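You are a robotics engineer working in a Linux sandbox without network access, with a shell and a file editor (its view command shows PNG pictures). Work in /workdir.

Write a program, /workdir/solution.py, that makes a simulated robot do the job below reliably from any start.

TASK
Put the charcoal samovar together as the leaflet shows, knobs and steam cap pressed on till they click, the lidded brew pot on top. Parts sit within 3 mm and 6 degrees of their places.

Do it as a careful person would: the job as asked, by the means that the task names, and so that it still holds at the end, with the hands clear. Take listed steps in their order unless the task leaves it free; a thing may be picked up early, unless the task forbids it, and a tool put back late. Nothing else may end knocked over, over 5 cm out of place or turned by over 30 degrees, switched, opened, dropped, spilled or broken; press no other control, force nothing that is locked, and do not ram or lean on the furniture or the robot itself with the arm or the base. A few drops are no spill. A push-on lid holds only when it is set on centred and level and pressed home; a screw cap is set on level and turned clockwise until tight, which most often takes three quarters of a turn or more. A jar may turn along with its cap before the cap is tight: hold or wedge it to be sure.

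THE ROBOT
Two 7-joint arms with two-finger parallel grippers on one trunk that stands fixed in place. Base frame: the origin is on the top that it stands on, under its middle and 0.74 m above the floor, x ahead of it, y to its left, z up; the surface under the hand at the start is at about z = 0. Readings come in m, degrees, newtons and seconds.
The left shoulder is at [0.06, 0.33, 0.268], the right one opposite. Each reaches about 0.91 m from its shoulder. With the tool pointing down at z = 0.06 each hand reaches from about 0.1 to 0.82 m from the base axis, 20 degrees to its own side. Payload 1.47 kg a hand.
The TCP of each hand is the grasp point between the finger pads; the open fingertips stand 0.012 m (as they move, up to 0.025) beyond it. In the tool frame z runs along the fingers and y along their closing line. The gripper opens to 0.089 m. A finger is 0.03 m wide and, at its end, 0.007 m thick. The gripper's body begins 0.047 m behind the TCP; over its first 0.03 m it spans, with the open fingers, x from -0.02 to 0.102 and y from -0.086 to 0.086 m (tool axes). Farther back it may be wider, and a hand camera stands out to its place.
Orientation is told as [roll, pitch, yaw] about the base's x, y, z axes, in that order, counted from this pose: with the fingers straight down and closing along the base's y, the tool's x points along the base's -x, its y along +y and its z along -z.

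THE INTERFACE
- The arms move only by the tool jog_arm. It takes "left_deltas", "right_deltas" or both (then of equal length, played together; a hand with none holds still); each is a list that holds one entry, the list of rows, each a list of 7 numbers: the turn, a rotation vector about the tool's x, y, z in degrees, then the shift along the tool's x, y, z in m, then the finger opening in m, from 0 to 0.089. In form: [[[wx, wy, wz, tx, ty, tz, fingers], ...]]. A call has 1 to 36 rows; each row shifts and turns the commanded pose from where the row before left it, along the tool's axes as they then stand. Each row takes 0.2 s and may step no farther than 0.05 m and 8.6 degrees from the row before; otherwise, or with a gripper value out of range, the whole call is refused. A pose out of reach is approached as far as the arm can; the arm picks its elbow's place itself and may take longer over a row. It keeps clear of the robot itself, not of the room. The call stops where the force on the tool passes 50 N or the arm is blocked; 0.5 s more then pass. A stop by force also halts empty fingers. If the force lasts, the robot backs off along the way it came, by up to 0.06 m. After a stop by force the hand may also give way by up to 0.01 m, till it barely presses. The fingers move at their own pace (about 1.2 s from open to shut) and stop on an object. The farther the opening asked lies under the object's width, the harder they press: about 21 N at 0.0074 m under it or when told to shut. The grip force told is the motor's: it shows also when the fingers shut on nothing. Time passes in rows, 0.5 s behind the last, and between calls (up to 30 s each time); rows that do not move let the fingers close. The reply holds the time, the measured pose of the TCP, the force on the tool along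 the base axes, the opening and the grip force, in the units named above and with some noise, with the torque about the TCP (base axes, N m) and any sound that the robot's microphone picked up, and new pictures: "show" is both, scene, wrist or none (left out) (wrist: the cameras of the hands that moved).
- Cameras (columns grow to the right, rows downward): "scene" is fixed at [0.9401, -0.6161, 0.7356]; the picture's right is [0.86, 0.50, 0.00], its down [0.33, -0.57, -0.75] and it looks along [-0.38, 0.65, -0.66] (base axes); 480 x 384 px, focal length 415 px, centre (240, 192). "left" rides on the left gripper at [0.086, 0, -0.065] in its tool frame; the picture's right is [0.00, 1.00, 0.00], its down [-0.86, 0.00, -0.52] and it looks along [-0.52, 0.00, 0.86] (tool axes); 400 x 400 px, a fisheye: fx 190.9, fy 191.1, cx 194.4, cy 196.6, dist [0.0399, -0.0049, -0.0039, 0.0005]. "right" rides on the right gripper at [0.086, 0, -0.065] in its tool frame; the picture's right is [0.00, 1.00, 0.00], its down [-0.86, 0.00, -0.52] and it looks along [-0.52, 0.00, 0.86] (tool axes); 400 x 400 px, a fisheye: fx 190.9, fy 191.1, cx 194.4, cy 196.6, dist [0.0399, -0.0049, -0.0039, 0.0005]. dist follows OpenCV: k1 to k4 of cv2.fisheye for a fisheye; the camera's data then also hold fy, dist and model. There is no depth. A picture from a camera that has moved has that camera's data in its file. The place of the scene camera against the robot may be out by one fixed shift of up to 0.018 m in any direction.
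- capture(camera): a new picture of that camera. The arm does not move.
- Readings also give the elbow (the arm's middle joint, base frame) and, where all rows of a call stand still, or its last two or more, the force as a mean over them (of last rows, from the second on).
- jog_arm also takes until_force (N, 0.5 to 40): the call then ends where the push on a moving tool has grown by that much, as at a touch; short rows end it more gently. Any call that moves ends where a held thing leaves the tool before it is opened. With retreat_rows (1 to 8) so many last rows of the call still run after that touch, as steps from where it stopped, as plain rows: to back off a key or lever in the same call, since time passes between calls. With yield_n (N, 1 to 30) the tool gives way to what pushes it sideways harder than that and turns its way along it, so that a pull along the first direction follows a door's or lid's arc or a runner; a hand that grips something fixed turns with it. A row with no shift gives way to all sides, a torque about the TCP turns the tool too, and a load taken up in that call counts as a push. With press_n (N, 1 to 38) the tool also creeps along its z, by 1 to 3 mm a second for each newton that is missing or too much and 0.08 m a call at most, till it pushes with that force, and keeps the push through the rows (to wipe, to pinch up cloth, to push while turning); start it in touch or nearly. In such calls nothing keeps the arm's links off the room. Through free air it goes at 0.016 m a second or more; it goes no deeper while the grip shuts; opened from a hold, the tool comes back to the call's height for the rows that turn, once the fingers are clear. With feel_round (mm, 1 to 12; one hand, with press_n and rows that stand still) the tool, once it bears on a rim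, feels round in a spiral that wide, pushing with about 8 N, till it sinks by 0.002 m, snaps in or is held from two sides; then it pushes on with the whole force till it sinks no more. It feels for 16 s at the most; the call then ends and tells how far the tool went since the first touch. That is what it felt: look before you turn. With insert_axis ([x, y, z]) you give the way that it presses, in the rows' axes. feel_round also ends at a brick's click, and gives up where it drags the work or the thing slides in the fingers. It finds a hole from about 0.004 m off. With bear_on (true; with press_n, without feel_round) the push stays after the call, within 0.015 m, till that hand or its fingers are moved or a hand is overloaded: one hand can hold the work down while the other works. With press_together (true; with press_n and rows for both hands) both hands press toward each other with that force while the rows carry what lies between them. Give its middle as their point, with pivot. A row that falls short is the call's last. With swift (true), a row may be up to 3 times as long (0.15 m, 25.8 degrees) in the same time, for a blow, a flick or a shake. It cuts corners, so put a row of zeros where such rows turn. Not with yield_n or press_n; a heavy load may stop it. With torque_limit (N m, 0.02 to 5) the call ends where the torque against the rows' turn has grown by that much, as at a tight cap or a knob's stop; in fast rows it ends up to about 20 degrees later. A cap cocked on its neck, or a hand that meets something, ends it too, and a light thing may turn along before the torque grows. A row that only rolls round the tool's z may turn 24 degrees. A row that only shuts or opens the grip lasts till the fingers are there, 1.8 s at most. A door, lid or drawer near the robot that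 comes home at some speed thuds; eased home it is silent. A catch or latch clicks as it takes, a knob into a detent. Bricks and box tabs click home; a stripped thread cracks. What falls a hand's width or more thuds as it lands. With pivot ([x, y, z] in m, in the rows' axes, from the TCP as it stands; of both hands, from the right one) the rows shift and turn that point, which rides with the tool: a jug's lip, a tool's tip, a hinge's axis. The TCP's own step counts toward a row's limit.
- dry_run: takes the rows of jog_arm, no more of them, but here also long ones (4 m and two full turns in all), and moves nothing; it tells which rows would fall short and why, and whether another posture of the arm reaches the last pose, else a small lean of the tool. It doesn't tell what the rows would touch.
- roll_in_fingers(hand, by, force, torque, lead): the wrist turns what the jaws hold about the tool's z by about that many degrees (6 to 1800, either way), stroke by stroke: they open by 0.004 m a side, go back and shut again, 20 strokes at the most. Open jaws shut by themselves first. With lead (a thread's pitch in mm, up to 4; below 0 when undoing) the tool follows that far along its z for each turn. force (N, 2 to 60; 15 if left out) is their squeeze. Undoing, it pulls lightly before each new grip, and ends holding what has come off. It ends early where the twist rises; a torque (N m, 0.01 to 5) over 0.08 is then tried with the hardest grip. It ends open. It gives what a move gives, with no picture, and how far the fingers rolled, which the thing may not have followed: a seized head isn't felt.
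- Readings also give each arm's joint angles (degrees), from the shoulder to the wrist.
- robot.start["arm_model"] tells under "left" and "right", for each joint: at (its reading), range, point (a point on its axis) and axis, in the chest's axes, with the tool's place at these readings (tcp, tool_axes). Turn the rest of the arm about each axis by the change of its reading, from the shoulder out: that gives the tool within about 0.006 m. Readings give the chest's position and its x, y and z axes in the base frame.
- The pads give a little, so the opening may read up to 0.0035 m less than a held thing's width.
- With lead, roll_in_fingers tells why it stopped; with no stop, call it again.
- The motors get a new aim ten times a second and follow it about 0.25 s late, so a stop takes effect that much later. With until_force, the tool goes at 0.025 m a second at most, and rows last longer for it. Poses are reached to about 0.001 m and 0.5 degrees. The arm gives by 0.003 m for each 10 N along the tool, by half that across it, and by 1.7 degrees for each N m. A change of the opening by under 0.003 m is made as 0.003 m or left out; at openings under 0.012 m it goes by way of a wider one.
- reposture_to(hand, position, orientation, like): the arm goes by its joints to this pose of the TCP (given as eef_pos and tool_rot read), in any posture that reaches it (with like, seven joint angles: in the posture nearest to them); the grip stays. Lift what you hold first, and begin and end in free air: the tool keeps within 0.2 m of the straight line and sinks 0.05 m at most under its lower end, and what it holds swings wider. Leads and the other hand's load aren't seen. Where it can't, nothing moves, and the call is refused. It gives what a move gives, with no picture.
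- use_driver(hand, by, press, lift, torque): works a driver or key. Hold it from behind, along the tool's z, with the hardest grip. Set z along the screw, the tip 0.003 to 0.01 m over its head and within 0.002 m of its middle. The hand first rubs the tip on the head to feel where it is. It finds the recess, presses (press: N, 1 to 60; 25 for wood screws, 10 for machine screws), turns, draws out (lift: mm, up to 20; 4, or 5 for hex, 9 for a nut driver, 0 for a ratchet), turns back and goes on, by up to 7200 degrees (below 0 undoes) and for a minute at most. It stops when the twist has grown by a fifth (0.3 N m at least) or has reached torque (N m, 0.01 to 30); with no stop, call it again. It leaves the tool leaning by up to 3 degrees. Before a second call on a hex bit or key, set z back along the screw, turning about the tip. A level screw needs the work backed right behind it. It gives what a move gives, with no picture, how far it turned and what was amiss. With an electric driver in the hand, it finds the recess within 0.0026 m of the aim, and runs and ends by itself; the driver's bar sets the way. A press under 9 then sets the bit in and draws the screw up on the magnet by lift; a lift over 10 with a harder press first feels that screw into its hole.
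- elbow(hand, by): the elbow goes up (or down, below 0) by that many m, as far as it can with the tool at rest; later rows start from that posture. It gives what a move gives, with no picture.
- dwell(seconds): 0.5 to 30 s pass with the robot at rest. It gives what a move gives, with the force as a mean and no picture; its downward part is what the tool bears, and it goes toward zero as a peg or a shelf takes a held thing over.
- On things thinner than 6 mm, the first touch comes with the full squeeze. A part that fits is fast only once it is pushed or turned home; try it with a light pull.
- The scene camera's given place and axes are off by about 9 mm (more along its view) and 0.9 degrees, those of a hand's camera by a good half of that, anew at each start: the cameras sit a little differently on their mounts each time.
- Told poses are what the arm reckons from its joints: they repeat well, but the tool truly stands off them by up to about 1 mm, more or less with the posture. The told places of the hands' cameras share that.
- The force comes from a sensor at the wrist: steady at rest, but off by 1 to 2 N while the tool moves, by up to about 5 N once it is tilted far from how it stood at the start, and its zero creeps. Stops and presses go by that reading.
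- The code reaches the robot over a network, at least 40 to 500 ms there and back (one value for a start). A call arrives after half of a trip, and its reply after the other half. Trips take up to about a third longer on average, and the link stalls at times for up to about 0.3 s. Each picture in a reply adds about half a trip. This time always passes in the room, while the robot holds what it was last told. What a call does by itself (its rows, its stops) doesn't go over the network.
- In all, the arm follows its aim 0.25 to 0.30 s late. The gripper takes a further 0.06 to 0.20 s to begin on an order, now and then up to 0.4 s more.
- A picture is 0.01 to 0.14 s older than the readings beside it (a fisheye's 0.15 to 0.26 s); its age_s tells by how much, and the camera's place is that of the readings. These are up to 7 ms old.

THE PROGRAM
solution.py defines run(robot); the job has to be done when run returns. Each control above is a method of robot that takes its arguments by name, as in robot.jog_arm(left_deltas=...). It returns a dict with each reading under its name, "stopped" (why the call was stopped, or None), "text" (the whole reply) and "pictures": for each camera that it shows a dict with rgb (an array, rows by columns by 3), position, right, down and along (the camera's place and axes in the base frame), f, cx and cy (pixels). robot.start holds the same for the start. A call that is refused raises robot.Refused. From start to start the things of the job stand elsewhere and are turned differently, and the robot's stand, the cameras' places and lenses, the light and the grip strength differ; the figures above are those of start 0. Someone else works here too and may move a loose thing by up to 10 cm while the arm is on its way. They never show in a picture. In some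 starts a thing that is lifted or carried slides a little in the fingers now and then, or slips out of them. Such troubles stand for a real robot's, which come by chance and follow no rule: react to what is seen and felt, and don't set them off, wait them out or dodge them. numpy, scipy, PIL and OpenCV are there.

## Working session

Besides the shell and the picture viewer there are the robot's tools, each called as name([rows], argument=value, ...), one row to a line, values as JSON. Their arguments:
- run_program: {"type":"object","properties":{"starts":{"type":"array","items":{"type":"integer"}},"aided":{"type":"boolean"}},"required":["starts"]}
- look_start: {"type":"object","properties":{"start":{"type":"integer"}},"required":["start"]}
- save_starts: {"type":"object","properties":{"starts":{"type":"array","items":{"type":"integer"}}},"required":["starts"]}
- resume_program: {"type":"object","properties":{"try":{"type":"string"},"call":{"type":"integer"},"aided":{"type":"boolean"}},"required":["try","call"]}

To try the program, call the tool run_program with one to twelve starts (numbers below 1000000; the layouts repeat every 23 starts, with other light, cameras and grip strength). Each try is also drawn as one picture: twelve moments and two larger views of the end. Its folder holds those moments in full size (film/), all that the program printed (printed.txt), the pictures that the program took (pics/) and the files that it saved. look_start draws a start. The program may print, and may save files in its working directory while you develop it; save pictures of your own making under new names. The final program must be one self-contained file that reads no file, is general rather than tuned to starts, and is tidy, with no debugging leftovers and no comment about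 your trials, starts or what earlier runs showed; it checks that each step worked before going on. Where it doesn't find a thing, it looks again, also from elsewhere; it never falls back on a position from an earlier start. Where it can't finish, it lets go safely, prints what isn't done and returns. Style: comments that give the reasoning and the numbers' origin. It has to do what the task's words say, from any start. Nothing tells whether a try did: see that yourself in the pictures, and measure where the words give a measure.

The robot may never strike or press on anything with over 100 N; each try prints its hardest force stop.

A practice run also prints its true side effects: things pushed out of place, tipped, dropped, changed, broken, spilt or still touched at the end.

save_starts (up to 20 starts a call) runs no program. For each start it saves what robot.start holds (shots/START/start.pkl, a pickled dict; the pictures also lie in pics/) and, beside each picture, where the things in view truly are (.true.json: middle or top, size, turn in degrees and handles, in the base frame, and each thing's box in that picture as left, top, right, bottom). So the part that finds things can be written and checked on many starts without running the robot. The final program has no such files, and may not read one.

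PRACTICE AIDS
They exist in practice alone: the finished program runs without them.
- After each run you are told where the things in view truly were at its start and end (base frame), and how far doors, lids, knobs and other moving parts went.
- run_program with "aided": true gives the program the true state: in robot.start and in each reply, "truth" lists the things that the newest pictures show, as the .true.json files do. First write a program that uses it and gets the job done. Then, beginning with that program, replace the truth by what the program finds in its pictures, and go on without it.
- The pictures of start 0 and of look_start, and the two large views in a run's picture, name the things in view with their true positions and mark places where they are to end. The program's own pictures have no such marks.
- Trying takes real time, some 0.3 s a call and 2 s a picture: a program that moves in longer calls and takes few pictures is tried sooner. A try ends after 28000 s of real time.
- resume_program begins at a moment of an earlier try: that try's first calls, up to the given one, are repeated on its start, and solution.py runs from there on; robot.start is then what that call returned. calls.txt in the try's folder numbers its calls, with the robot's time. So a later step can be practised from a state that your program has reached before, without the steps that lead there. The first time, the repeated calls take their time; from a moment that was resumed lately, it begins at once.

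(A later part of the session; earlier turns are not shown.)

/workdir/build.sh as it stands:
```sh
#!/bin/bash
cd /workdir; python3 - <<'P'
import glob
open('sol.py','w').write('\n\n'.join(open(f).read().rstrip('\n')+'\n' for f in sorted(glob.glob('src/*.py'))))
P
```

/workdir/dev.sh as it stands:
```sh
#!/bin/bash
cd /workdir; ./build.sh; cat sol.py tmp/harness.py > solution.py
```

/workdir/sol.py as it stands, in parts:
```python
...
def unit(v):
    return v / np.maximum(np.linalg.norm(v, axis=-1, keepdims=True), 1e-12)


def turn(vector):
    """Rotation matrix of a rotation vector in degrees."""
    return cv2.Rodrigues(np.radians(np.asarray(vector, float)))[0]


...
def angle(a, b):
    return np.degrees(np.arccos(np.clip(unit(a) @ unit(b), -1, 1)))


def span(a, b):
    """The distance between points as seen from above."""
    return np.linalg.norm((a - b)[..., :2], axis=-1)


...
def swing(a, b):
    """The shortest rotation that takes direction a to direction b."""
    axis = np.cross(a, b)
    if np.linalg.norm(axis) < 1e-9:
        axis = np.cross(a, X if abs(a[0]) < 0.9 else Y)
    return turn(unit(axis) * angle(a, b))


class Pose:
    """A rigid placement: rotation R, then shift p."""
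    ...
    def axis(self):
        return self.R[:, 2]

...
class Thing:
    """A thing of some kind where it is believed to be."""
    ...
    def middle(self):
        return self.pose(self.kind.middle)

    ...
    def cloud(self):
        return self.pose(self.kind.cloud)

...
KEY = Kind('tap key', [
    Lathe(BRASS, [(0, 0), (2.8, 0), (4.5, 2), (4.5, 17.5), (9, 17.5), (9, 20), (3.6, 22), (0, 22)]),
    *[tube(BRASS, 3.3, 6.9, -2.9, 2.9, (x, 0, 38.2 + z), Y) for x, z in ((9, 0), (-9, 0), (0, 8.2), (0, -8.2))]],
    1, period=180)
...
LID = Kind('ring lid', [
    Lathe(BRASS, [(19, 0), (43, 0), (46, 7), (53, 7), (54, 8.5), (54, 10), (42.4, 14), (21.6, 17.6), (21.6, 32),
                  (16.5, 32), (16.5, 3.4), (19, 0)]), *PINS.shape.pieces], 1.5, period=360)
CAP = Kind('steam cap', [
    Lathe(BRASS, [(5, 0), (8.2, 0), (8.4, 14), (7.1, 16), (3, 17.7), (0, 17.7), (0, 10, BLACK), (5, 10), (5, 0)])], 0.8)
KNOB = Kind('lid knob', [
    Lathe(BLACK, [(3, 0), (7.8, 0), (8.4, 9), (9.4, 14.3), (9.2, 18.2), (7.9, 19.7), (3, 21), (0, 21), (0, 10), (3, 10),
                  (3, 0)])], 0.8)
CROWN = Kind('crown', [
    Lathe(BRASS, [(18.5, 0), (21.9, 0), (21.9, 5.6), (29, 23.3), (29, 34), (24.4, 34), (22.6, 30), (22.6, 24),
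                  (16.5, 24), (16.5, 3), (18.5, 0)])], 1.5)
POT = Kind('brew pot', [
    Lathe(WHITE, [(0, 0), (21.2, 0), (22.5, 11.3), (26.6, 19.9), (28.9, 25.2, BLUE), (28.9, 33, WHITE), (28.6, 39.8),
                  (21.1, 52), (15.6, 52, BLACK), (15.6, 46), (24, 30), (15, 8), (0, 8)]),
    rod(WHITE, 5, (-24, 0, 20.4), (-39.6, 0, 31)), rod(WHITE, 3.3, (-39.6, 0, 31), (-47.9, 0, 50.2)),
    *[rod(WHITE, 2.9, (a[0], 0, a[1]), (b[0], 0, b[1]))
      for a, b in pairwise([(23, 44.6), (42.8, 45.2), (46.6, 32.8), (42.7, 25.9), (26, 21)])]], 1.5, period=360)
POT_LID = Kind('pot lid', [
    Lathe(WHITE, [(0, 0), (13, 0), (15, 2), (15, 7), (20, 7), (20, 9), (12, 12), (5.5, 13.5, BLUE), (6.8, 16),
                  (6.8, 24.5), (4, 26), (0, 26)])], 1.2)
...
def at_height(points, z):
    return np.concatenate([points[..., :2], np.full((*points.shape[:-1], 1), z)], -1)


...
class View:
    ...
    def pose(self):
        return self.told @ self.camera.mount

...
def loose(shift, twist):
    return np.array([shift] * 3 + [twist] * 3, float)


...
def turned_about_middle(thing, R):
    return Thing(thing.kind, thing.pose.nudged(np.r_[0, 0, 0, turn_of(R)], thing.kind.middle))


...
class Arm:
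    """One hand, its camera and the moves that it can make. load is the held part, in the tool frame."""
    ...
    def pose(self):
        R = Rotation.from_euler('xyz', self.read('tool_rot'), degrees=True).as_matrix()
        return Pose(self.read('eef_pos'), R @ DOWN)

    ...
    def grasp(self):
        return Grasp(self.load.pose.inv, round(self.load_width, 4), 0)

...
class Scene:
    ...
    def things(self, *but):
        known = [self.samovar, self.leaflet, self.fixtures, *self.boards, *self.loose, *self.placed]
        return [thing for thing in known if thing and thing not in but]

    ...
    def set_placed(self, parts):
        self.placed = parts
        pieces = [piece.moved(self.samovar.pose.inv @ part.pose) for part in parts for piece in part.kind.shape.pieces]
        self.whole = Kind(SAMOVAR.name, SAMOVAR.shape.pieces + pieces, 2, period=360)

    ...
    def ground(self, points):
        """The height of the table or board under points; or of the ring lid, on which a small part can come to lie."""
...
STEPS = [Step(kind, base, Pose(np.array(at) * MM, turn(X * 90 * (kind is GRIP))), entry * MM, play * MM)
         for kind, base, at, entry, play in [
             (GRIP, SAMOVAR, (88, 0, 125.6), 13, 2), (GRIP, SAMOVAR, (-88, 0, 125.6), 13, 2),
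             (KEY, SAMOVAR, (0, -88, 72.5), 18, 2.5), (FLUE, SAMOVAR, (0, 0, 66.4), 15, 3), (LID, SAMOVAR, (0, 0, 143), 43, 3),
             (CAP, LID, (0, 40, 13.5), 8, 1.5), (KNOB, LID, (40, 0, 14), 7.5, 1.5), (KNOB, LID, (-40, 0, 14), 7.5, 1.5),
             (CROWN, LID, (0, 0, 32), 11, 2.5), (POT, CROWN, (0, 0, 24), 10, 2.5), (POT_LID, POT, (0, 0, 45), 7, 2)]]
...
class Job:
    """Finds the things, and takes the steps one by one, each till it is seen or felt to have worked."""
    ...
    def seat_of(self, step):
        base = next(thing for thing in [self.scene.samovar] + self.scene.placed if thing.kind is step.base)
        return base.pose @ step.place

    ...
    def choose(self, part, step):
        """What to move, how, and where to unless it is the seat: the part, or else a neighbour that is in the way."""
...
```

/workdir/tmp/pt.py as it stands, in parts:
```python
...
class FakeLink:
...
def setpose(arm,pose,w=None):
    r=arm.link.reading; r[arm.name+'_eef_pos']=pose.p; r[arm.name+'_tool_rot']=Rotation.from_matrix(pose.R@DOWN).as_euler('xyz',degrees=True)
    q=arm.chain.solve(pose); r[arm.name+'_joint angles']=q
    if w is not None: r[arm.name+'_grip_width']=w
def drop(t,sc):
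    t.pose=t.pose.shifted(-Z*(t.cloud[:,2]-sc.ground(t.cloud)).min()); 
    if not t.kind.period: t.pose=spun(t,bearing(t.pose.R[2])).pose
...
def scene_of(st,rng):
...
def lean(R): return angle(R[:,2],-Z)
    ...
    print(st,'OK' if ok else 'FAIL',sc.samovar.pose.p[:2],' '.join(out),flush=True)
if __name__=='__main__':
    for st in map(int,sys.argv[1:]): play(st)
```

```bash
cd /workdir && cat > tmp/st.py <<'EOF'
"""stress test of the planner: one part fallen somewhere"""
from pt import *
from scipy.spatial import ConvexHull
COM={KEY:.0276,LID:.012,CROWN:.019,POT:.026,POT_LID:.009,KNOB:.011,CAP:.009}
def rest(kind,rng):
    P=kind.cloud[ConvexHull(kind.cloud).vertices]-Z*COM.get(kind,kind.middle[2]); u=unit(rng.normal(size=3))
    for s in [.25]*15+[.08]*30+[.02]*30+[.004]*30:
        U=unit(u+s*rng.normal(size=(30,3))); U[0]=u; u=U[(-U@P.T).max(1).argmin()]
    return turn(Z*rng.uniform(0,360))@swing(u,Z)
def case(st,k,seed):
    rng=np.random.default_rng(seed); sc=scene_of(st,rng); link=FakeLink(st)
    job=Job.__new__(Job); job.link=link; job.scene=sc; job.arms=[Arm(link,n) for n in('left','right')]
    for a in job.arms: setpose(a,a.berth)
    for step in STEPS[:k+1]:
        part=next((p for p in sc.loose if p.kind is step.kind),None)
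        if part: sc.loose.remove(part); home=part.middle
        else: part=Thing(step.kind,Pose()); home=sc.samovar.pose.p
        if step is not STEPS[k]: part.pose=job.seat_of(step); sc.set_placed(sc.placed+[part])
    kind=part.kind; tree=KDTree(np.vstack([t.cloud for t in sc.things()]))
    while True:
        R=rest(kind,rng); c=home+(sc.samovar.pose.p-home)*rng.uniform(0,1)+rng.normal(size=3)*.05
        part.pose=Pose(at_height(c,.1)-R@kind.middle,R); drop(part,sc)
        g=sc.ground(part.cloud)
        if .33<part.middle[0]<.725 and abs(part.middle[1])<.5 and g.min()==g.max() and tree.query(part.cloud)[0].min()>.001: break
    sc.loose.append(part); return job,part,step
def solve(job,mine,step):
    sc=job.scene; out=[]; job.locate=lambda kind,near:min((p for p in sc.loose if p.kind is kind),key=lambda p:np.linalg.norm(p.middle-near))
    for k in range(6):
        try: part,plan,dest=job.choose(mine,step)
        except Trouble: return False,out+['STUCK']
        pick=part.pose@plan.grasp.pose; put=plan.placing.pose@plan.grasp.pose
        out.append(f"{'N>' if part is not mine else 'R>' if dest else ''}{plan.arm.name[0]}{plan.cost:.1f}/w{plan.grasp.width*1e3:.0f}/{lean(pick.R):.0f}/{lean(put.R):.0f}/t{angle(plan.placing.pose.axis,Z):.0f}")
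        if not dest: return True,out
        part.pose=plan.placing.pose; tl=angle(part.pose.axis,Z)
        if tl<30 or(tl>150 and part.kind.reversible): part.pose=turned_about_middle(part,swing(part.pose.axis,Z*np.sign(part.pose.axis[2]))).pose
        elif tl>105: part.pose=turned_about_middle(part,swing(part.pose.axis,unit(at_height(part.pose.axis,0.1)))).pose
        drop(part,sc)
    return False,out+['LOOP']
if __name__=='__main__':
    for k in map(int,sys.argv[1].split(',')):
        for seed in range(int(sys.argv[2]),int(sys.argv[3])):
            st=(seed*7+k)%23; job,part,step=case(st,k,seed); t0=time.time(); sc=job.scene
            d=f"{k} {seed} L{st} {part.kind.name} at {(part.middle*1e3).round()} sam {span(part.middle,sc.samovar.pose.p)*1e3:.0f} tilt {angle(part.pose.axis,Z):.0f}"
            ok,out=solve(job,part,step); print('OK  ' if ok else 'FAIL',d,' '.join(out),'%.0fs'%(time.time()-t0),flush=True)
EOF
(timeout 560 ./py tmp/st.py 0,2,3,4,5 0 14 > tmp/st_a.txt 2>&1 &) ; timeout 560 ./py tmp/st.py 6,8,9,10 0 14 > tmp/st_b.txt 2>&1; sleep 5; cat tmp/st_a.txt tmp/st_b.txt
```

```text
OK   0 0 L0 wooden grip at [ 495. -146.    9.] sam 151 tilt 90 l1.4/w18/0/15/t90 1s
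OK   0 1 L7 wooden grip at [ 663. -125.    9.] sam 155 tilt 90 r0.4/w18/0/15/t90 0s
OK   0 2 L14 wooden grip at [457. -89.   9.] sam 109 tilt 90 R>l6.2/w55/30/15/t90 r0.4/w18/0/15/t90 2s
OK   0 3 L21 wooden grip at [482.  49.   9.] sam 106 tilt 90 l4.5/w18/40/40/t90 1s
OK   0 4 L5 wooden grip at [ 584. -235.   19.] sam 324 tilt 90 r0.8/w18/10/10/t90 0s
OK   0 5 L12 wooden grip at [ 377. -102.    9.] sam 221 tilt 90 l0.9/w18/0/15/t90 0s
OK   0 6 L19 wooden grip at [ 550. -197.   19.] sam 246 tilt 90 l0.6/w18/10/18/t90 0s
OK   0 7 L3 wooden grip at [ 545. -172.    9.] sam 141 tilt 90 r2.3/w18/0/15/t90 1s
OK   0 8 L10 wooden grip at [ 464. -286.   19.] sam 215 tilt 90 r0.7/w18/0/15/t90 0s
OK   0 9 L17 wooden grip at [ 523. -296.   19.] sam 313 tilt 90 r0.4/w18/0/15/t90 0s
OK   0 10 L1 wooden grip at [ 513. -360.   19.] sam 313 tilt 90 R>r1.3/w18/0/0/t90 r0.3/w18/0/15/t90 1s
OK   0 11 L8 wooden grip at [ 435. -101.    9.] sam 216 tilt 90 r0.4/w18/0/15/t90 0s
OK   0 12 L15 wooden grip at [ 581. -150.    9.] sam 150 tilt 90 r0.9/w18/10/10/t90 0s
OK   0 13 L22 wooden grip at [ 598. -363.   19.] sam 339 tilt 90 r1.6/w18/10/18/t90 0s
OK   2 0 L2 tap key at [ 589. -136.   18.] sam 169 tilt 100 R>l3.9/w18/10/10/t100 R>r8.3/w32/40/60/t0 l0.5/w32/0/0/t0 4s
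OK   2 1 L9 tap key at [ 401. -120.    8.] sam 229 tilt 100 R>r1.4/w32/3/0/t100 R>r1.9/w32/0/0/t100 r3.8/w32/40/60/t0 7s
FAIL 2 2 L16 tap key at [ 583. -157.    8.] sam 78 tilt 100 STUCK 2s
FAIL 2 3 L0 tap key at [453. -55.   8.] sam 64 tilt 100 STUCK 1s
OK   2 4 L7 tap key at [ 603. -133.    8.] sam 112 tilt 100 R>r1.3/w32/3/0/t100 r3.0/w32/50/50/t0 3s
FAIL 2 5 L14 tap key at [626. -97.   8.] sam 110 tilt 100 STUCK 1s
OK   2 6 L21 tap key at [ 527. -253.   18.] sam 200 tilt 100 R>r1.2/w32/3/0/t100 R>r5.1/w32/50/50/t0 r0.5/w32/0/0/t0 5s
OK   2 7 L5 tap key at [ 649. -222.   18.] sam 320 tilt 100 R>r1.6/w18/3/0/t100 R>r1.1/w32/0/0/t100 r3.8/w32/50/50/t0 5s
FAIL 2 8 L12 tap key at [519. -33.   8.] sam 120 tilt 100 STUCK 4s
OK   2 9 L19 tap key at [ 520. -266.   18.] sam 319 tilt 100 R>r8.3/w18/60/40/t0 l0.6/w32/0/0/t0 2s
FAIL 2 10 L3 tap key at [ 672. -107.    8.] sam 82 tilt 100 STUCK 1s
OK   2 11 L10 tap key at [ 564. -173.    8.] sam 113 tilt 100 R>r2.6/w18/16/10/t100 R>r6.5/w18/52/50/t0 r0.5/w32/0/0/t0 7s
FAIL 2 12 L17 tap key at [610.  39.   8.] sam 125 tilt 100 STUCK 2s
OK   2 13 L1 tap key at [ 476. -281.   18.] sam 254 tilt 100 R>r7.4/w18/51/50/t0 r0.5/w32/0/0/t0 3s
OK   3 0 L3 flue at [ 683. -151.   16.] sam 123 tilt 90 R>r2.3/w32/33/60/t180 r0.2/w32/0/0/t180 3s
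OK   3 1 L10 flue at [ 505. -223.   16.] sam 148 tilt 90 R>r2.1/w32/33/60/t0 r0.2/w32/0/0/t0 4s
OK   3 2 L17 flue at [674. -11.  16.] sam 189 tilt 90 R>l2.1/w32/33/60/t180 l0.2/w32/0/0/t180 3s
OK   3 3 L1 flue at [ 569. -274.   26.] sam 216 tilt 90 R>r1.9/w32/33/60/t0 r0.2/w32/0/0/t0 3s
OK   3 4 L8 flue at [659. -67.  16.] sam 93 tilt 90 R>r2.9/w32/42/50/t0 r0.3/w32/0/0/t0 3s
OK   3 5 L15 flue at [ 587. -337.   26.] sam 333 tilt 90 R>r2.4/w32/30/60/t180 r0.3/w32/0/0/t180 3s
OK   3 6 L22 flue at [ 552. -273.   26.] sam 239 tilt 90 R>r1.9/w32/30/60/t0 r0.2/w32/0/0/t0 1s
OK   3 7 L6 flue at [ 517. -134.   16.] sam 119 tilt 90 R>r3.3/w32/33/60/t0 r0.2/w32/0/0/t0 5s
OK   3 8 L13 flue at [483. -86.  16.] sam 178 tilt 90 R>r1.9/w32/30/60/t0 r0.3/w32/10/10/t0 3s
OK   3 9 L20 flue at [489. -77.  16.] sam 88 tilt 90 R>l4.1/w32/33/60/t180 r0.2/w32/0/0/t180 3s
OK   3 10 L4 flue at [505. -60.  16.] sam 139 tilt 90 R>r2.6/w32/42/50/t180 r0.2/w32/0/0/t180 2s
OK   3 11 L11 flue at [ 527. -174.   26.] sam 215 tilt 90 R>r1.9/w32/33/60/t180 r0.2/w32/0/0/t180 3s
OK   3 12 L18 flue at [660. -61.  16.] sam 129 tilt 90 R>r1.5/w32/18/10/t90 R>r1.8/w32/30/60/t0 r0.2/w32/0/0/t0 4s
OK   3 13 L2 flue at [481.  -6.  16.] sam 108 tilt 90 R>l2.3/w32/40/50/t0 l0.2/w32/0/0/t0 3s
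FAIL 4 0 L4 ring lid at [466. 138.  16.] sam 115 tilt 180 STUCK 0s
FAIL 4 1 L11 ring lid at [434. 137.  16.] sam 117 tilt 180 STUCK 0s
FAIL 4 2 L18 ring lid at [472. 268.  26.] sam 261 tilt 180 STUCK 0s
FAIL 4 3 L2 ring lid at [657. 129.  16.] sam 123 tilt 180 STUCK 0s
OK   4 4 L9 ring lid at [439. 178.  26.] sam 278 tilt 0 r0.1/w43/0/0/t0 0s
OK   4 5 L16 ring lid at [500. 194.  26.] sam 283 tilt 0 r0.1/w43/0/0/t0 0s
FAIL 4 6 L0 ring lid at [509. 105.  16.] sam 105 tilt 180 STUCK 0s
OK   4 7 L7 ring lid at [339. 335.  16.] sam 430 tilt 0 l0.4/w43/10/10/t0 1s
FAIL 4 8 L14 ring lid at [418.  60.  16.] sam 151 tilt 180 STUCK 0s
FAIL 4 9 L21 ring lid at [448.  34.  16.] sam 99 tilt 180 STUCK 0s
FAIL 4 10 L5 ring lid at [590. 289.  26.] sam 202 tilt 180 STUCK 0s
FAIL 4 11 L12 ring lid at [579. 148.  16.] sam 106 tilt 180 STUCK 0s
OK   4 12 L19 ring lid at [662. 141.  16.] sam 119 tilt 0 l0.2/w43/10/10/t0 0s
OK   4 13 L3 ring lid at [486.  24.  16.] sam 148 tilt 0 r0.3/w43/10/10/t0 1s
OK   5 0 L5 steam cap at [ 407. -182.   18.] sam 316 tilt 89 R>r5.9/w17/39/33/t17 l0.4/w17/0/0/t0 5s
OK   5 1 L12 steam cap at [595. -10.   8.] sam 138 tilt 89 R>l0.5/w17/11/15/t85 R>r2.1/w17/45/23/t17 r0.4/w17/0/0/t0 7s
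OK   5 2 L19 steam cap at [479. -88.   8.] sam 174 tilt 89 R>r1.6/w17/9/5/t85 R>r2.2/w17/45/23/t17 r0.4/w17/0/0/t0 8s
OK   5 3 L3 steam cap at [ 554. -181.    8.] sam 145 tilt 89 R>r1.2/w17/1/5/t85 R>r2.2/w17/45/23/t17 r0.4/w17/0/0/t0 8s
OK   5 4 L10 steam cap at [ 535. -200.    9.] sam 128 tilt 180 R>r1.5/w17/30/30/t120 R>r2.2/w17/43/23/t17 r0.4/w17/0/0/t0 7s
OK   5 5 L17 steam cap at [ 450. -101.   19.] sam 122 tilt 0 l0.4/w17/0/0/t0 1s
OK   5 6 L1 steam cap at [ 645. -136.    8.] sam 89 tilt 89 R>r1.2/w17/21/25/t85 R>r2.3/w17/45/23/t17 r0.4/w17/0/0/t0 8s
OK   5 7 L8 steam cap at [ 611. -202.   18.] sam 218 tilt 89 R>r3.9/w17/1/5/t85 R>l2.8/w17/15/53/t17 l0.4/w17/0/0/t0 11s
OK   5 8 L15 steam cap at [ 517. -144.    8.] sam 175 tilt 89 R>r5.8/w17/39/33/t17 l0.4/w17/10/10/t0 5s
OK   5 9 L22 steam cap at [ 586. -235.   18.] sam 219 tilt 89 R>r0.2/w17/1/5/t85 R>r2.2/w17/45/23/t17 r0.4/w17/0/0/t0 6s
FAIL 5 10 L6 steam cap at [628. -89.   8.] sam 83 tilt 89 STUCK 1s
OK   6 0 L6 lid knob at [ 392. -184.    9.] sam 238 tilt 84 R>r1.9/w21/12/7/t85 R>r1.9/w20/45/25/t15 r0.2/w20/0/0/t0 6s
OK   6 1 L13 lid knob at [505. -90.  11.] sam 159 tilt 180 R>r5.2/w17/30/30/t120 R>r5.8/w20/43/25/t15 r0.4/w20/10/10/t0 6s
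OK   6 2 L20 lid knob at [ 561. -303.   19.] sam 291 tilt 84 R>r1.9/w20/24/45/t15 r0.2/w20/0/0/t0 3s
OK   6 3 L4 lid knob at [546. -80.   9.] sam 150 tilt 84 R>r0.9/w20/16/15/t85 R>r1.9/w20/45/25/t15 r0.1/w20/0/0/t0 6s
OK   6 4 L11 lid knob at [629.  -1.  11.] sam 138 tilt 0 l0.2/w20/0/0/t0 0s
OK   6 5 L18 lid knob at [651. -87.   9.] sam 142 tilt 84 R>r1.1/w20/26/25/t85 R>r1.8/w20/45/25/t15 r0.2/w20/0/0/t0 5s
OK   6 6 L2 lid knob at [ 711. -240.    9.] sam 302 tilt 84 R>r1.9/w20/44/25/t15 l0.1/w20/0/0/t0 4s
OK   6 7 L9 lid knob at [ 589. -287.   21.] sam 251 tilt 180 R>r1.6/w17/30/30/t120 R>r1.8/w20/23/45/t15 r0.2/w20/0/0/t0 5s
OK   6 8 L16 lid knob at [ 483. -210.    9.] sam 158 tilt 84 R>r2.1/w20/24/45/t15 r0.1/w20/0/0/t0 4s
OK   6 9 L0 lid knob at [ 714. -121.    9.] sam 268 tilt 84 R>r1.9/w20/24/45/t15 r0.1/w20/0/0/t0 4s
OK   6 10 L7 lid knob at [ 595. -179.    9.] sam 145 tilt 84 R>r2.1/w21/6/5/t85 R>r1.9/w20/45/25/t15 r0.2/w20/0/0/t0 6s
OK   6 11 L14 lid knob at [ 453. -138.    9.] sam 146 tilt 84 R>r0.4/w20/6/5/t85 R>r1.9/w20/45/25/t15 r0.1/w20/0/0/t0 6s
OK   6 12 L21 lid knob at [ 535. -244.   19.] sam 193 tilt 84 R>r0.3/w20/4/5/t85 R>r2.1/w20/45/28/t15 r0.1/w20/0/0/t0 6s
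OK   6 13 L5 lid knob at [574. -91.   9.] sam 179 tilt 84 R>r5.0/w20/34/35/t15 l0.1/w20/0/0/t0 3s
OK   8 0 L8 crown at [458. 307.  27.] sam 331 tilt 0 l0.1/w58/0/0/t0 0s
OK   8 1 L15 crown at [549.  44.  26.] sam 91 tilt 73 R>r1.7/w44/30/5/t85 R>l1.2/w58/35/29/t21 l0.0/w58/0/0/t0 6s
OK   8 2 L22 crown at [501. 138.  36.] sam 189 tilt 73 R>l1.3/w58/33/40/t0 l0.0/w58/0/0/t0 2s
OK   8 3 L6 crown at [489. 273.  27.] sam 312 tilt 0 l0.0/w58/0/0/t0 0s
OK   8 4 L13 crown at [528. 303.  36.] sam 347 tilt 73 R>l3.7/w58/43/30/t0 r0.0/w58/0/0/t0 2s
OK   8 5 L20 crown at [428. 271.  27.] sam 308 tilt 0 l0.1/w58/0/0/t0 0s
OK   8 6 L4 crown at [474. 293.  36.] sam 240 tilt 73 R>l1.1/w58/35/40/t0 l0.1/w58/0/0/t0 2s
OK   8 7 L11 crown at [506. 148.  17.] sam 109 tilt 0 l1.2/w58/30/30/t0 2s
OK   8 8 L18 crown at [418. 149.  26.] sam 191 tilt 73 R>l1.5/w58/3/49/t21 l0.1/w58/0/0/t0 6s
OK   8 9 L2 crown at [564. 166.  17.] sam 134 tilt 180 R>l2.4/w44/40/57/t85 R>l1.2/w58/35/30/t21 l0.0/w58/0/0/t0 4s
OK   8 10 L9 crown at [399. 400.  17.] sam 487 tilt 0 l0.2/w58/0/0/t0 0s
OK   8 11 L16 crown at [597. 115.  36.] sam 196 tilt 73 R>l1.4/w58/13/39/t21 r0.0/w58/0/0/t0 3s
OK   8 12 L0 crown at [531. 286.  36.] sam 286 tilt 73 R>l1.0/w58/33/19/t21 l0.1/w58/0/0/t0 2s
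OK   8 13 L7 crown at [460.  74.  26.] sam 143 tilt 73 R>l2.1/w58/30/39/t21 l0.0/w58/0/0/t0 4s
FAIL 9 0 L9 brew pot at [588. 144.  38.] sam 183 tilt 73 STUCK 2s
OK   9 1 L16 brew pot at [486.   5.  28.] sam 121 tilt 73 R>r0.5/w58/26/5/t85 R>l1.5/w58/47/40/t0 l0.0/w58/0/0/t0 3s
OK   9 2 L0 brew pot at [500. 141.  26.] sam 138 tilt 180 R>l1.6/w58/40/57/t85 R>l1.3/w58/35/50/t0 l0.1/w58/0/0/t0 3s
OK   9 3 L7 brew pot at [465. 296.  38.] sam 353 tilt 73 R>l1.2/w58/55/20/t0 l0.0/w58/0/0/t0 1s
OK   9 4 L14 brew pot at [632.  76.  28.] sam 133 tilt 73 R>r2.1/w58/46/40/t0 l0.0/w58/0/0/t0 1s
OK   9 5 L21 brew pot at [578.  18.  26.] sam 115 tilt 0 r0.8/w58/10/10/t0 1s
FAIL 9 6 L5 brew pot at [708. 146.  28.] sam 149 tilt 73 STUCK 1s
OK   9 7 L12 brew pot at [503. 402.  36.] sam 318 tilt 180 R>l1.5/w58/40/61/t85 R>l1.5/w58/45/40/t0 l0.0/w58/0/0/t0 3s
FAIL 9 8 L19 brew pot at [685.  94.  26.] sam 106 tilt 180 STUCK 1s
FAIL 9 9 L3 brew pot at [593.  81.  28.] sam 132 tilt 73 STUCK 1s
OK   9 10 L10 brew pot at [617. -59.  28.] sam 112 tilt 73 R>l2.4/w58/37/50/t0 l0.0/w58/0/0/t0 2s
FAIL 9 11 L17 brew pot at [546. 115.  28.] sam 116 tilt 73 STUCK 1s
OK   9 12 L1 brew pot at [605.  55.  26.] sam 115 tilt 0 r1.6/w58/10/10/t0 2s
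OK   9 13 L8 brew pot at [560.  94.  26.] sam 96 tilt 0 r0.6/w58/20/20/t0 0s
FAIL 10 0 L10 pot lid at [565. -18.  13.] sam 82 tilt 131 STUCK 1s
OK   10 1 L17 pot lid at [609.  72.  13.] sam 134 tilt 0 l0.7/w14/10/10/t0 2s
OK   10 2 L1 pot lid at [623. 284.  23.] sam 344 tilt 0 l0.3/w14/10/10/t0 1s
OK   10 3 L8 pot lid at [580. 191.  23.] sam 179 tilt 131 R>l1.0/w40/16/35/t85 R>l1.7/w14/45/40/t0 l0.0/w14/0/0/t0 5s
OK   10 4 L15 pot lid at [374. 168.  13.] sam 306 tilt 131 R>r1.7/w40/24/25/t85 R>l1.7/w14/35/32/t18 l0.3/w14/10/10/t0 8s
OK   10 5 L22 pot lid at [549.  -2.  13.] sam 91 tilt 0 l0.8/w14/20/20/t0 1s
OK   10 6 L6 pot lid at [665.  86.  13.] sam 148 tilt 131 R>l1.2/w40/24/25/t85 R>l1.8/w14/35/33/t18 r0.0/w14/0/0/t0 6s
OK   10 7 L13 pot lid at [693. 196.  13.] sam 222 tilt 131 R>l2.8/w40/16/35/t85 R>l4.1/w14/35/32/t18 r0.3/w14/10/10/t0 4s
OK   10 8 L20 pot lid at [642. 254.  22.] sam 282 tilt 131 R>l0.9/w40/21/25/t85 R>l1.7/w14/35/50/t0 l0.1/w14/0/0/t0 5s
OK   10 9 L4 pot lid at [650. 284.  23.] sam 234 tilt 0 l0.0/w14/0/0/t0 0s
OK   10 10 L11 pot lid at [457. 350.  23.] sam 314 tilt 131 R>l0.9/w40/21/25/t85 R>l1.7/w14/35/32/t18 l0.0/w14/0/0/t0 5s
OK   10 11 L18 pot lid at [461.  80.  13.] sam 116 tilt 131 R>l1.6/w40/41/5/t85 R>l1.8/w14/45/40/t0 l0.0/w14/0/0/t0 6s
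FAIL 10 12 L2 pot lid at [620.  93.  12.] sam 71 tilt 131 STUCK 1s
OK   10 13 L9 pot lid at [623. 198.  23.] sam 236 tilt 0 l0.3/w14/10/10/t0 1s
```

```bash
cd /workdir
./dev.sh
```

```text
(no output)
```

run_program(starts=[53,25], aided=true)

```text
start 53: the program ran to its end; ended at 1360 s after 650 calls; force stops 0; side effects: none; picture: runs/019_start53/film.png
truly, at the start (base frame, m): charcoal samovar middle [0.505, -0.033, 0.075], turned -133.0 degrees; copper flue middle [0.436, -0.427, 0.07], turned 48.0 degrees; ring lid middle [0.394, 0.328, 0.024], turned 9.0 degrees; tap key middle [0.723, -0.284, 0.007], turned -74.0 degrees; wooden grip middle [0.688, -0.175, 0.009], turned 88.0 degrees; wooden grip middle [0.306, -0.25, 0.009], turned 10.0 degrees; samovar crown middle [0.551, 0.315, 0.027], turned 59.0 degrees; little brew pot middle [0.54, 0.179, 0.036], turned -154.0 degrees; brew pot lid middle [0.656, 0.19, 0.023], turned 142.0 degrees; black lid knob middle [0.679, -0.434, 0.021], turned 48.0 degrees; black lid knob middle [0.494, -0.241, 0.021], turned 163.0 degrees; steam cap middle [0.439, -0.309, 0.019], turned -99.0 degrees; polishing board middle [0.54, -0.315, 0.015], turned 90.0 degrees; samovar leaflet middle [0.2, -0.038, 0.133], turned 90.0 degrees; drying board middle [0.545, 0.247, 0.005], turned 85.0 degrees
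truly, at the end (base frame, m): charcoal samovar middle [0.505, -0.033, 0.075], turned -133.0 degrees; ring lid middle [0.525, -0.053, 0.159], turned -132.0 degrees; tap key middle [0.461, 0.008, 0.099], turned 49.0 degrees; wooden grip middle [0.586, 0.013, 0.126], turned -133.0 degrees; wooden grip middle [0.466, -0.117, 0.126], turned 47.0 degrees; samovar crown middle [0.526, -0.053, 0.192], turned 4.0 degrees; little brew pot middle [0.526, -0.053, 0.225], turned -131.0 degrees; brew pot lid middle [0.525, -0.053, 0.257], turned 76.0 degrees; black lid knob middle [0.552, -0.023, 0.167], turned -178.0 degrees; black lid knob middle [0.498, -0.083, 0.167], turned 58.0 degrees; steam cap middle [0.555, -0.08, 0.165], turned -151.0 degrees; gilt-rimmed glass middle [0.338, 0.535, 0.051], turned 90.0 degrees; glass holder middle [0.422, 0.508, 0.038], turned 90.0 degrees; gilt-rimmed glass middle [0.338, 0.655, 0.051], turned 90.0 degrees; glass board middle [0.38, 0.57, 0.005], turned 90.0 degrees; glass holder middle [0.422, 0.628, 0.038], turned 90.0 degrees
[[0.65, 916.64], [0.61, 101.98]] d[0.4 0.4 0. ] yaw0.0
[ 563  1167s]     touch 3 short by [0.3 0.3 8.1] F [ 0.7 -0.5  0.9]
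[ 570  1178s]   track True [[0.57, 2289.08], [0.46, 247.49]] d[-0.   0.6  0. ] yaw0.2
[ 570  1178s]   sits True [-0.5  0.3  0.1] deg 0.8 d[0.4 0.3 0.1] tilt 0.8/0
[ 570  1178s] DONE crown cpu 86
[ 570  1178s] -- step 9 brew pot
[ 582  1214s] examine brew pot [539.4 178.9  36. ] merit 0.76 d[-0.6 -0.1  0. ] yaw0.1
[ 582  1214s] plan brew pot seat left cost 0.0 lean 0 0 w 58.0 open 78 70 gcost 0.00
[ 590  1231s]   rest share 0.64 moved [-0.3  0.3 -0.2] [ 0.3 -0.  -0.2] d[-0.3 -0.5  0.2] tilt 0.3/0 yaw-0.0
[ 591  1233s]   taken w 55.9 grip 20.9 hover d[-0.7  0.1  0. ] yaw0.1
[ 595  1240s]   load share 0.63 moved [ 0.2  0.3 -0.3] [0.1 0.3 0.3] d[ 0.1 -0.2  0.4] tilt 0.4/0 yaw0.1
[ 595  1240s]   track True [[0.6, 1197.7], [0.34, 89.25]] d[-0.3  0.6  0. ] yaw0.3
[ 597  1244s]   load share 0.65 moved [0. 0. 0.] [0. 0. 0.] d[-0.2 -0.7  0.1] tilt 0.2/1 yaw-0.4
[ 597  1244s]   track True [[0.59, 1160.83], [0.41, 94.6]] d[-0.3  0.4  0. ] yaw0.3
[ 601  1252s]     touch 3 short by [-0.8 -0.4  8.5] F [ 1.  -1.1  1.1]
[ 608  1264s]   track True [[0.59, 2179.18], [0.49, 228.57]] d[0.2 0.7 0. ] yaw0.2
[ 608  1264s]   sits True [ 1.3 -0.4  0.6] deg 1.1 d[-0.6 -0.3  0.6] tilt 0.4/0 yaw0.3
[ 608  1264s] DONE brew pot cpu 94
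[ 608  1264s] -- step 10 pot lid
[ 619  1303s] examine pot lid [656.8 190.1  23. ] merit 0.77 d[0.8 0.1 0. ]
[ 619  1303s] plan pot lid seat left cost 0.0 lean 0 0 w 13.6 open 34 26 gcost 0.00
[ 630  1319s]   rest share 0.41 moved [-0.1  0.1 -0. ] [-0.  -0.1  0. ] d[ 0.5 -0.2  0. ] tilt 0.6/0
[ 631  1321s]   taken w 14.1 grip 20.2 hover d[-0.  -0.3  0. ]
[ 635  1329s]   load share 0.43 moved [0.6 0.2 2. ] [-0.1  1.6 -0. ] d[-0.1 -0.  -1.5] tilt 1.9/1
[ 635  1329s]   track True [[0.61, 1152.18], [0.53, 54.49]] d[-0.2  0.7  0. ] yaw0.2
[ 638  1334s]   load share 0.42 moved [0. 0. 0.] [0. 0. 0.] d[-0.  -0.4 -2.2] tilt 0.2/1
[ 638  1334s]   track True [[0.63, 1160.14], [0.54, 57.16]] d[-0.2  0.8  0. ] yaw0.1
[ 642  1342s]     touch 3 short by [-0.1 -0.2  6.3] F [ 0.8 -0.7  1. ]
[ 649  1354s]   track True [[0.6, 2783.34], [0.51, 186.46]] d[-0.2  0.5  0. ] yaw0.1
[ 649  1354s]   sits True [-0.6 -0.1  1.1] deg 0.8 d[ 0.3 -0.1  1.1] tilt 0.8/0
[ 649  1354s] DONE pot lid cpu 102
[ 650  1360s] END {'reposture_to': array([134. , 350.1, 444.1]), 'capture': array([147. , 101.7,   0. ]), 'jog_arm': array([368. , 881.6, 915.7])} pictures 147 cpu 102

start 25: the program ran to its end; ended at 1211 s after 542 calls; force stops 0; side effects: none; picture: runs/019_start25/film.png
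truly, at the start (base frame, m): charcoal samovar middle [0.592, 0.059, 0.075], turned 159.0 degrees; copper flue middle [0.44, -0.24, 0.07], turned -152.0 degrees; ring lid middle [0.661, 0.268, 0.026], turned 28.0 degrees; tap key middle [0.522, -0.111, 0.022], turned 110.0 degrees; wooden grip middle [0.586, -0.288, 0.019], turned 72.0 degrees; wooden grip middle [0.661, -0.156, 0.019], turned -152.0 degrees; samovar crown middle [0.39, 0.421, 0.024], turned -102.0 degrees; little brew pot middle [0.585, 0.413, 0.036], turned -103.0 degrees; brew pot lid middle [0.702, 0.433, 0.018], turned 147.0 degrees; black lid knob middle [0.593, -0.224, 0.021], turned -147.0 degrees; black lid knob middle [0.504, -0.26, 0.021], turned -80.0 degrees; steam cap middle [0.662, -0.1, 0.019], turned 119.0 degrees; samovar leaflet middle [0.225, -0.021, 0.133], turned 84.0 degrees; polishing board middle [0.526, -0.22, 0.015], turned 90.0 degrees; drying board middle [0.543, 0.334, 0.005], turned 88.0 degrees
truly, at the end (base frame, m): charcoal samovar middle [0.592, 0.059, 0.075], turned 159.0 degrees; ring lid middle [0.582, 0.033, 0.159], turned 161.0 degrees; tap key middle [0.613, 0.114, 0.099], turned 158.0 degrees; wooden grip middle [0.664, 0.002, 0.126], turned -22.0 degrees; wooden grip middle [0.5, 0.064, 0.126], turned 159.0 degrees; samovar crown middle [0.582, 0.033, 0.192], turned 0.0 degrees; little brew pot middle [0.583, 0.033, 0.225], turned 160.0 degrees; brew pot lid middle [0.582, 0.033, 0.257], turned -151.0 degrees; black lid knob middle [0.545, 0.046, 0.167], turned -127.0 degrees; black lid knob middle [0.62, 0.02, 0.167], turned -2.0 degrees; steam cap middle [0.569, -0.005, 0.165], turned -137.0 degrees; gilt-rimmed glass middle [0.338, 0.635, 0.051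], turned 90.0 degrees; glass holder middle [0.422, 0.608, 0.038], turned 90.0 degrees; glass board middle [0.38, 0.67, 0.005], turned 90.0 degrees; gilt-rimmed glass middle [0.338, 0.755, 0.051], turned 90.0 degrees; glass holder middle [0.422, 0.728, 0.038], turned 90.0 degrees
.2
[ 463  1036s]     touch 3 short by [ 0.7 -1.3  7.8] F [-1.2  0.   1.1]
[ 470  1049s]   track True [[0.65, 2021.06], [0.65, 254.95]] d[-0.4 -0.1  0. ] yaw-0.2
[ 470  1049s]   sits True [ 0.6 -0.2  0.2] deg 0.4 d[-0.4  0.   0.2] tilt 0.4/0
[ 470  1049s] DONE crown cpu 63
[ 470  1049s] -- step 9 brew pot
[ 478  1070s] examine brew pot [585.  411.7  36. ] merit 0.77 d[-0.  -1.3  0. ] yaw-0.6
[ 478  1070s] plan brew pot seat left cost 0.0 lean 0 0 w 58.0 open 78 70 gcost 0.00
[ 484  1084s]   rest share 0.68 moved [-0.2  0.9 -0. ] [ 0.2 -0.3 -0.3] d[-0.6 -0.1  0. ] tilt 0.3/0 yaw-0.3
[ 485  1086s]   taken w 58.0 grip 26.9 hover d[ 0.  -0.1  0. ] yaw-0.4
[ 489  1094s]   load share 0.64 moved [ 1.1 -0.3 -0.1] [-0.1 -0.  -0.1] d[-1.1  0.9  0.6] tilt 0.1/0 yaw0.5
[ 489  1094s]   track True [[0.62, 926.18], [0.6, 87.38]] d[-0.5  0.2  0. ] yaw-0.3
[ 492  1099s]   load share 0.66 moved [ 0.4 -0.3 -0.2] [-0.1 -0.1 -0. ] d[-1.7  0.3  0.7] tilt 0.3/1 yaw0.0
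[ 492  1099s]   track True [[0.64, 831.09], [0.69, 77.64]] d[-0.4 -0.   0. ] yaw-0.3
[ 494  1105s]     touch 3 short by [0.1 0.1 8.4] F [ 0.  -0.6  1.4]
[ 501  1116s]   track True [[0.65, 1988.31], [0.57, 248.18]] d[-0.1  0.1  0. ] yaw-0.4
[ 501  1116s]   sits True [-0.2  0.2  0.3] deg 0.3 d[-1.1 -0.   0.3] tilt 0.3/0 yaw0.1
[ 501  1116s] DONE brew pot cpu 72
[ 501  1116s] -- step 10 pot lid
[ 512  1145s] examine pot lid [702.1 432.8  18.4] merit 0.78 d[ 0.1 -0.2  0.4] tilt 32.3/32
[ 512  1145s] plan pot lid seat left cost 1.3 lean 8 30 w 13.6 open 34 26 gcost 0.21
[ 522  1166s]   rest share 0.86 moved [0.6 0.2 0. ] [-0.1  0.2  0. ] d[-0.1  0.1  0.3] tilt 31.7/31
[ 523  1168s]   taken w 13.6 grip 27.9 hover d[-1.   0.1  0.4] tilt 32.3/31
[ 527  1179s]   load share 0.34 moved [-0.2 -0.1 -1.4] [ 0. -2.  0.] d[-0.9 -0.4  1.2] tilt 2.1/1
[ 527  1179s]   track True [[0.7, 968.04], [0.7, 59.9]] d[-0.5 -0.3  0. ] yaw-0.4
[ 530  1184s]   load share 0.58 moved [0. 0. 0.] [0. 0. 0.] d[-0.7 -0.6  1.6] tilt 0.2/3
[ 530  1184s]   track True [[0.74, 867.22], [0.78, 62.34]] d[-0.4 -0.3  0. ] yaw-0.4
[ 534  1192s]     touch 3 short by [ 0.4 -0.7 10. ] F [ 0.1 -0.2  1.9]
[ 541  1205s]   track True [[0.68, 2530.19], [0.55, 165.06]] d[-0.3  0.1  0. ] yaw-0.3
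[ 541  1205s]   sits True [-0.2  0.5  0.4] deg 0.1 d[-0.2 -0.6  0.4] tilt 0.1/0
[ 541  1205s] DONE pot lid cpu 81
[ 542  1211s] END {'reposture_to': array([110. , 301.4, 401. ]), 'capture': array([122. ,  92.8,   0. ]), 'jog_arm': array([310. , 729.2, 810. ])} pictures 122 cpu 81
```

```bash
cd /workdir && grep -vE "track True|  rest | load share" runs/019_start53/printed.txt | cut -c1-190 | sed -n 17,95p
```

```text
[  48    72s]    lid knob [ 492.2 -241.3   19.9] tilt 0 yaw 2
[  48    72s]    steam cap [ 437.3 -309.3   18.8] tilt 2 yaw -8
[  48    72s] -- step 0 wooden grip
[  59   118s] examine wooden grip [ 323.5 -247.9    9. ] merit 0.68 d[-1.5 -0.9  0. ] yaw-4.2 tilt -0.1
[  59   118s] plan wooden grip seat right cost 3.4 lean 10 18 w 18.000000000000004 open 38 30 gcost 0.10
[  71   140s]   taken w 17.9 grip 20.9 hover d[-1.6 -0.3  0. ] yaw-3.9 tilt -0.1
[  79   154s]     touch 3 short by [-0.1 -0.3  8.2] F [0.3 0.4 1. ]
[  90   177s]   sits True [-0.2  0.7  0.6] deg 0.6 d[-0.5 -0.1  0.2] yaw-0.5 tilt 0.0
[  90   177s] DONE wooden grip cpu 28
[  90   177s] -- step 1 wooden grip
[ 102   211s] examine wooden grip [ 686.7 -175.2    9. ] merit 0.66 d[-1.3 -0.2  0. ] yaw-0.9 tilt -0.0
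[ 102   211s] plan wooden grip seat right cost 2.9 lean 10 18 w 18.000000000000004 open 24 30 gcost 0.10
Trying again: the right arm was stopped: stopped in row 10 (right hand): the arm was blocked (upper arm on something outside); the commanded pose is now the measured one.
Trying again: the right arm was stopped: stopped in row 5 (right hand): the arm was blocked (upper arm on something outside); the commanded pose is now the measured one.
[ 144   284s] REFOUND [524.3 -52.4   0. ] [[0.69, 3569.17], [0.65, 566.47]] d[-1.5 -0.1  0. ] yaw0.0
[ 144   284s]    REVIEW ring lid [394.3 328.1  24.3] tilt 11
[ 144   284s]    REVIEW flue [ 434.  -427.3   70.3] tilt 0
[ 144   284s]    REVIEW brew pot [539.9 179.4  37.2] tilt 1
[ 144   284s]    REVIEW crown [551.4 316.1  27.4] tilt 1
[ 144   284s]    REVIEW pot lid [656.8 190.9  24.1] tilt 1
[ 144   284s]    REVIEW tap key [ 719.8 -284.     6.3] tilt 108
[ 144   284s]    REVIEW wooden grip [ 686.1 -175.5    8.4] tilt 90
[ 144   284s]    REVIEW lid knob [ 492.2 -241.5   19.9] tilt 1
[ 144   284s]    REVIEW lid knob [ 677.1 -434.7   18.9] tilt 3
[ 144   284s]    REVIEW steam cap [ 437.2 -309.2   18. ] tilt 1
[ 144   284s] -- step 1 wooden grip
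[ 155   328s] examine wooden grip [ 686.7 -175.1    9.1] merit 0.64 d[-1.3 -0.1  0.1] yaw-1.0 tilt 0.6
[ 155   328s] plan wooden grip seat right cost 2.8 lean 9 18 w 18.000000000000004 open 24 30 gcost 0.10
[ 168   354s]   taken w 17.5 grip 21.0 hover d[-1.7 -0.3 -0.9] yaw-0.8 tilt 0.6
[ 177   371s]     touch 3 short by [0.5 0.4 7.9] F [ 0.7 -0.4  0.7]
[ 188   388s]   sits True [-0.3 -0.6 -0.3] deg 0.6 d[-1.9 -0.6 -0.7] yaw-0.6 tilt -0.0
[ 188   388s] DONE wooden grip cpu 43
[ 188   388s] -- step 2 tap key
[ 200   420s] examine tap key [ 720.9 -283.6    7.1] merit 0.62 d[-2.1  0.4  0.1] tilt 106.0/106 yaw-0.9
[ 200   420s] plan tap key ASIDE tilt 100 right cost 1.7 lean 8 0 w 18.000000000000004 open 38 30 gcost 1.11
[ 210   443s]   taken w 17.9 grip 20.6 hover d[-3.7  0.1  0.1] tilt 106.0/108 yaw0.3
[ 216   461s]     touch 3 short by [0.3 0.6 6.1] F [1.  0.1 0.5]
[ 218   464s]   put aside [ 544.5 -371.3   15.8] tilt 100
[ 218   464s] -- step 2 tap key
[ 231   493s] examine tap key [ 544.4 -373.7   17.7] merit 0.61 d[-1.6  0.3 -0.3] tilt 99.7/100 yaw-0.2
[ 231   493s] plan tap key seat right cost 3.0 lean 50 50 w 31.8 open 52 44 gcost 1.44
[ 242   519s]   taken w 31.9 grip 20.8 hover d[-0.8  1.2 -0.3] tilt 99.7/100 yaw0.1
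Trying again: reposture_to was refused: it found no way there; nothing moved.
[ 249   539s]     touch 3 short by [ 0.4  0.3 10.2] F [ 0.9 -0.2  1.3]
[ 251   542s]   put aside [ 544.5 -371.5   38.9] tilt 0
[ 251   542s] -- step 2 tap key
[ 264   570s] examine tap key [ 544.  -370.8   36.6] merit 0.65 d[-2.   0.2 -0.4] yaw-1.9
[ 264   570s] plan tap key seat right cost 0.5 lean 0 0 w 31.8 open 52 44 gcost 0.50
[ 273   591s]   taken w 31.9 grip 21.3 hover d[-0.9  0.4 -0.4] tilt 0.0/1 yaw-0.7
[ 281   612s]     touch 3 short by [0.5 0.4 7.5] F [ 1.3 -0.1  0.6]
[ 292   630s]   sits True [-0.1  0.  -0.3] deg 2.0 d[-1.  -0.7 -0.1] tilt 1.8/0 yaw-1.0
[ 292   630s] DONE tap key cpu 52
[ 292   630s] -- step 3 flue
[ 300   646s] examine flue [ 434.5 -426.7   70. ] merit 0.70 d[-1.5  0.3  0. ]
[ 300   646s] plan flue seat right cost 0.2 lean 0 0 w 32.0 open 52 44 gcost 0.20
[ 310   666s]   taken w 31.2 grip 20.6 hover d[-1.5  0.1  0. ]
[ 319   688s]     touch 3 short by [ 0.3 -0.3  7.8] F [0.7 0.9 0.5]
[ 328   704s]   sits True [ 0.4  1.2 -0.1] deg 0.6 d[-1.1 -0.5  0.3] tilt 0.6/0
[ 328   704s] DONE flue cpu 54
[ 328   704s] -- step 4 ring lid
[ 336   719s] examine ring lid [394.1 328.5  24.1] merit 0.66 d[0.1 0.5 0.1] tilt 11.2/11 yaw-0.6
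[ 336   719s] plan ring lid seat left cost 0.6 lean 3 10 w 43.2 open 63 55 gcost 0.00
[ 345   738s]   taken w 42.9 grip 20.3 hover d[0.1 0.9 0.1] tilt 11.2/11 yaw-0.1
[ 356   759s]     touch 3 short by [-1.1 -0.9  9.2] F [ 0.  -0.2 -1.5]
[ 370   783s]   sits True [0.9 0.8 0.3] deg 1.2 d[-0.1  0.1  0.3] tilt 0.2/0 yaw0.4
[ 370   783s] DONE ring lid cpu 64
[ 370   783s] -- step 5 steam cap
[ 383   816s] examine steam cap [ 437.3 -309.    18.9] merit 0.82 d[-1.7 -0.  -0.1]
[ 383   816s] plan steam cap seat right cost 0.4 lean 10 10 w 16.8 open 37 29 gcost 0.00
[ 394   840s]   taken w 16.7 grip 21.3 hover d[-1.6 -0.4 -0.1]
[ 405   859s]     touch 3 short by [ 0.3  0.1 17.6] F [1.4 0.1 0.8]
[ 410   866s]     touch 3 short by [-0.4  0.1 17.3] F [1.2 0.3 1.2]
[ 415   872s]     touch 3 short by [ 0.3 -0.5 17.2] F [1.2 0.  0.4]
[ 420   878s]     touch 3 short by [-0.7 -0.2 16.5] F [1.  0.  0.3]
[ 423   882s]     touch 3 short by [-0.2 -0.2 16.4] F [1.3 0.5 1.3]
[ 428   888s]     touch 3 short by [ 0.8  0.6 14.6] F [ 0.6 -0.2  0.5]
[ 433   896s]     touch 3 short by [ 0.2 -0.1  9.5] F [ 1.1 -0.3  1.5]
[ 440   910s]     touch 3 short by [ 0.5 -0.4  4.5] F [ 0.5 -0.3  0.9]
[ 443   914s] HEARD snap
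```

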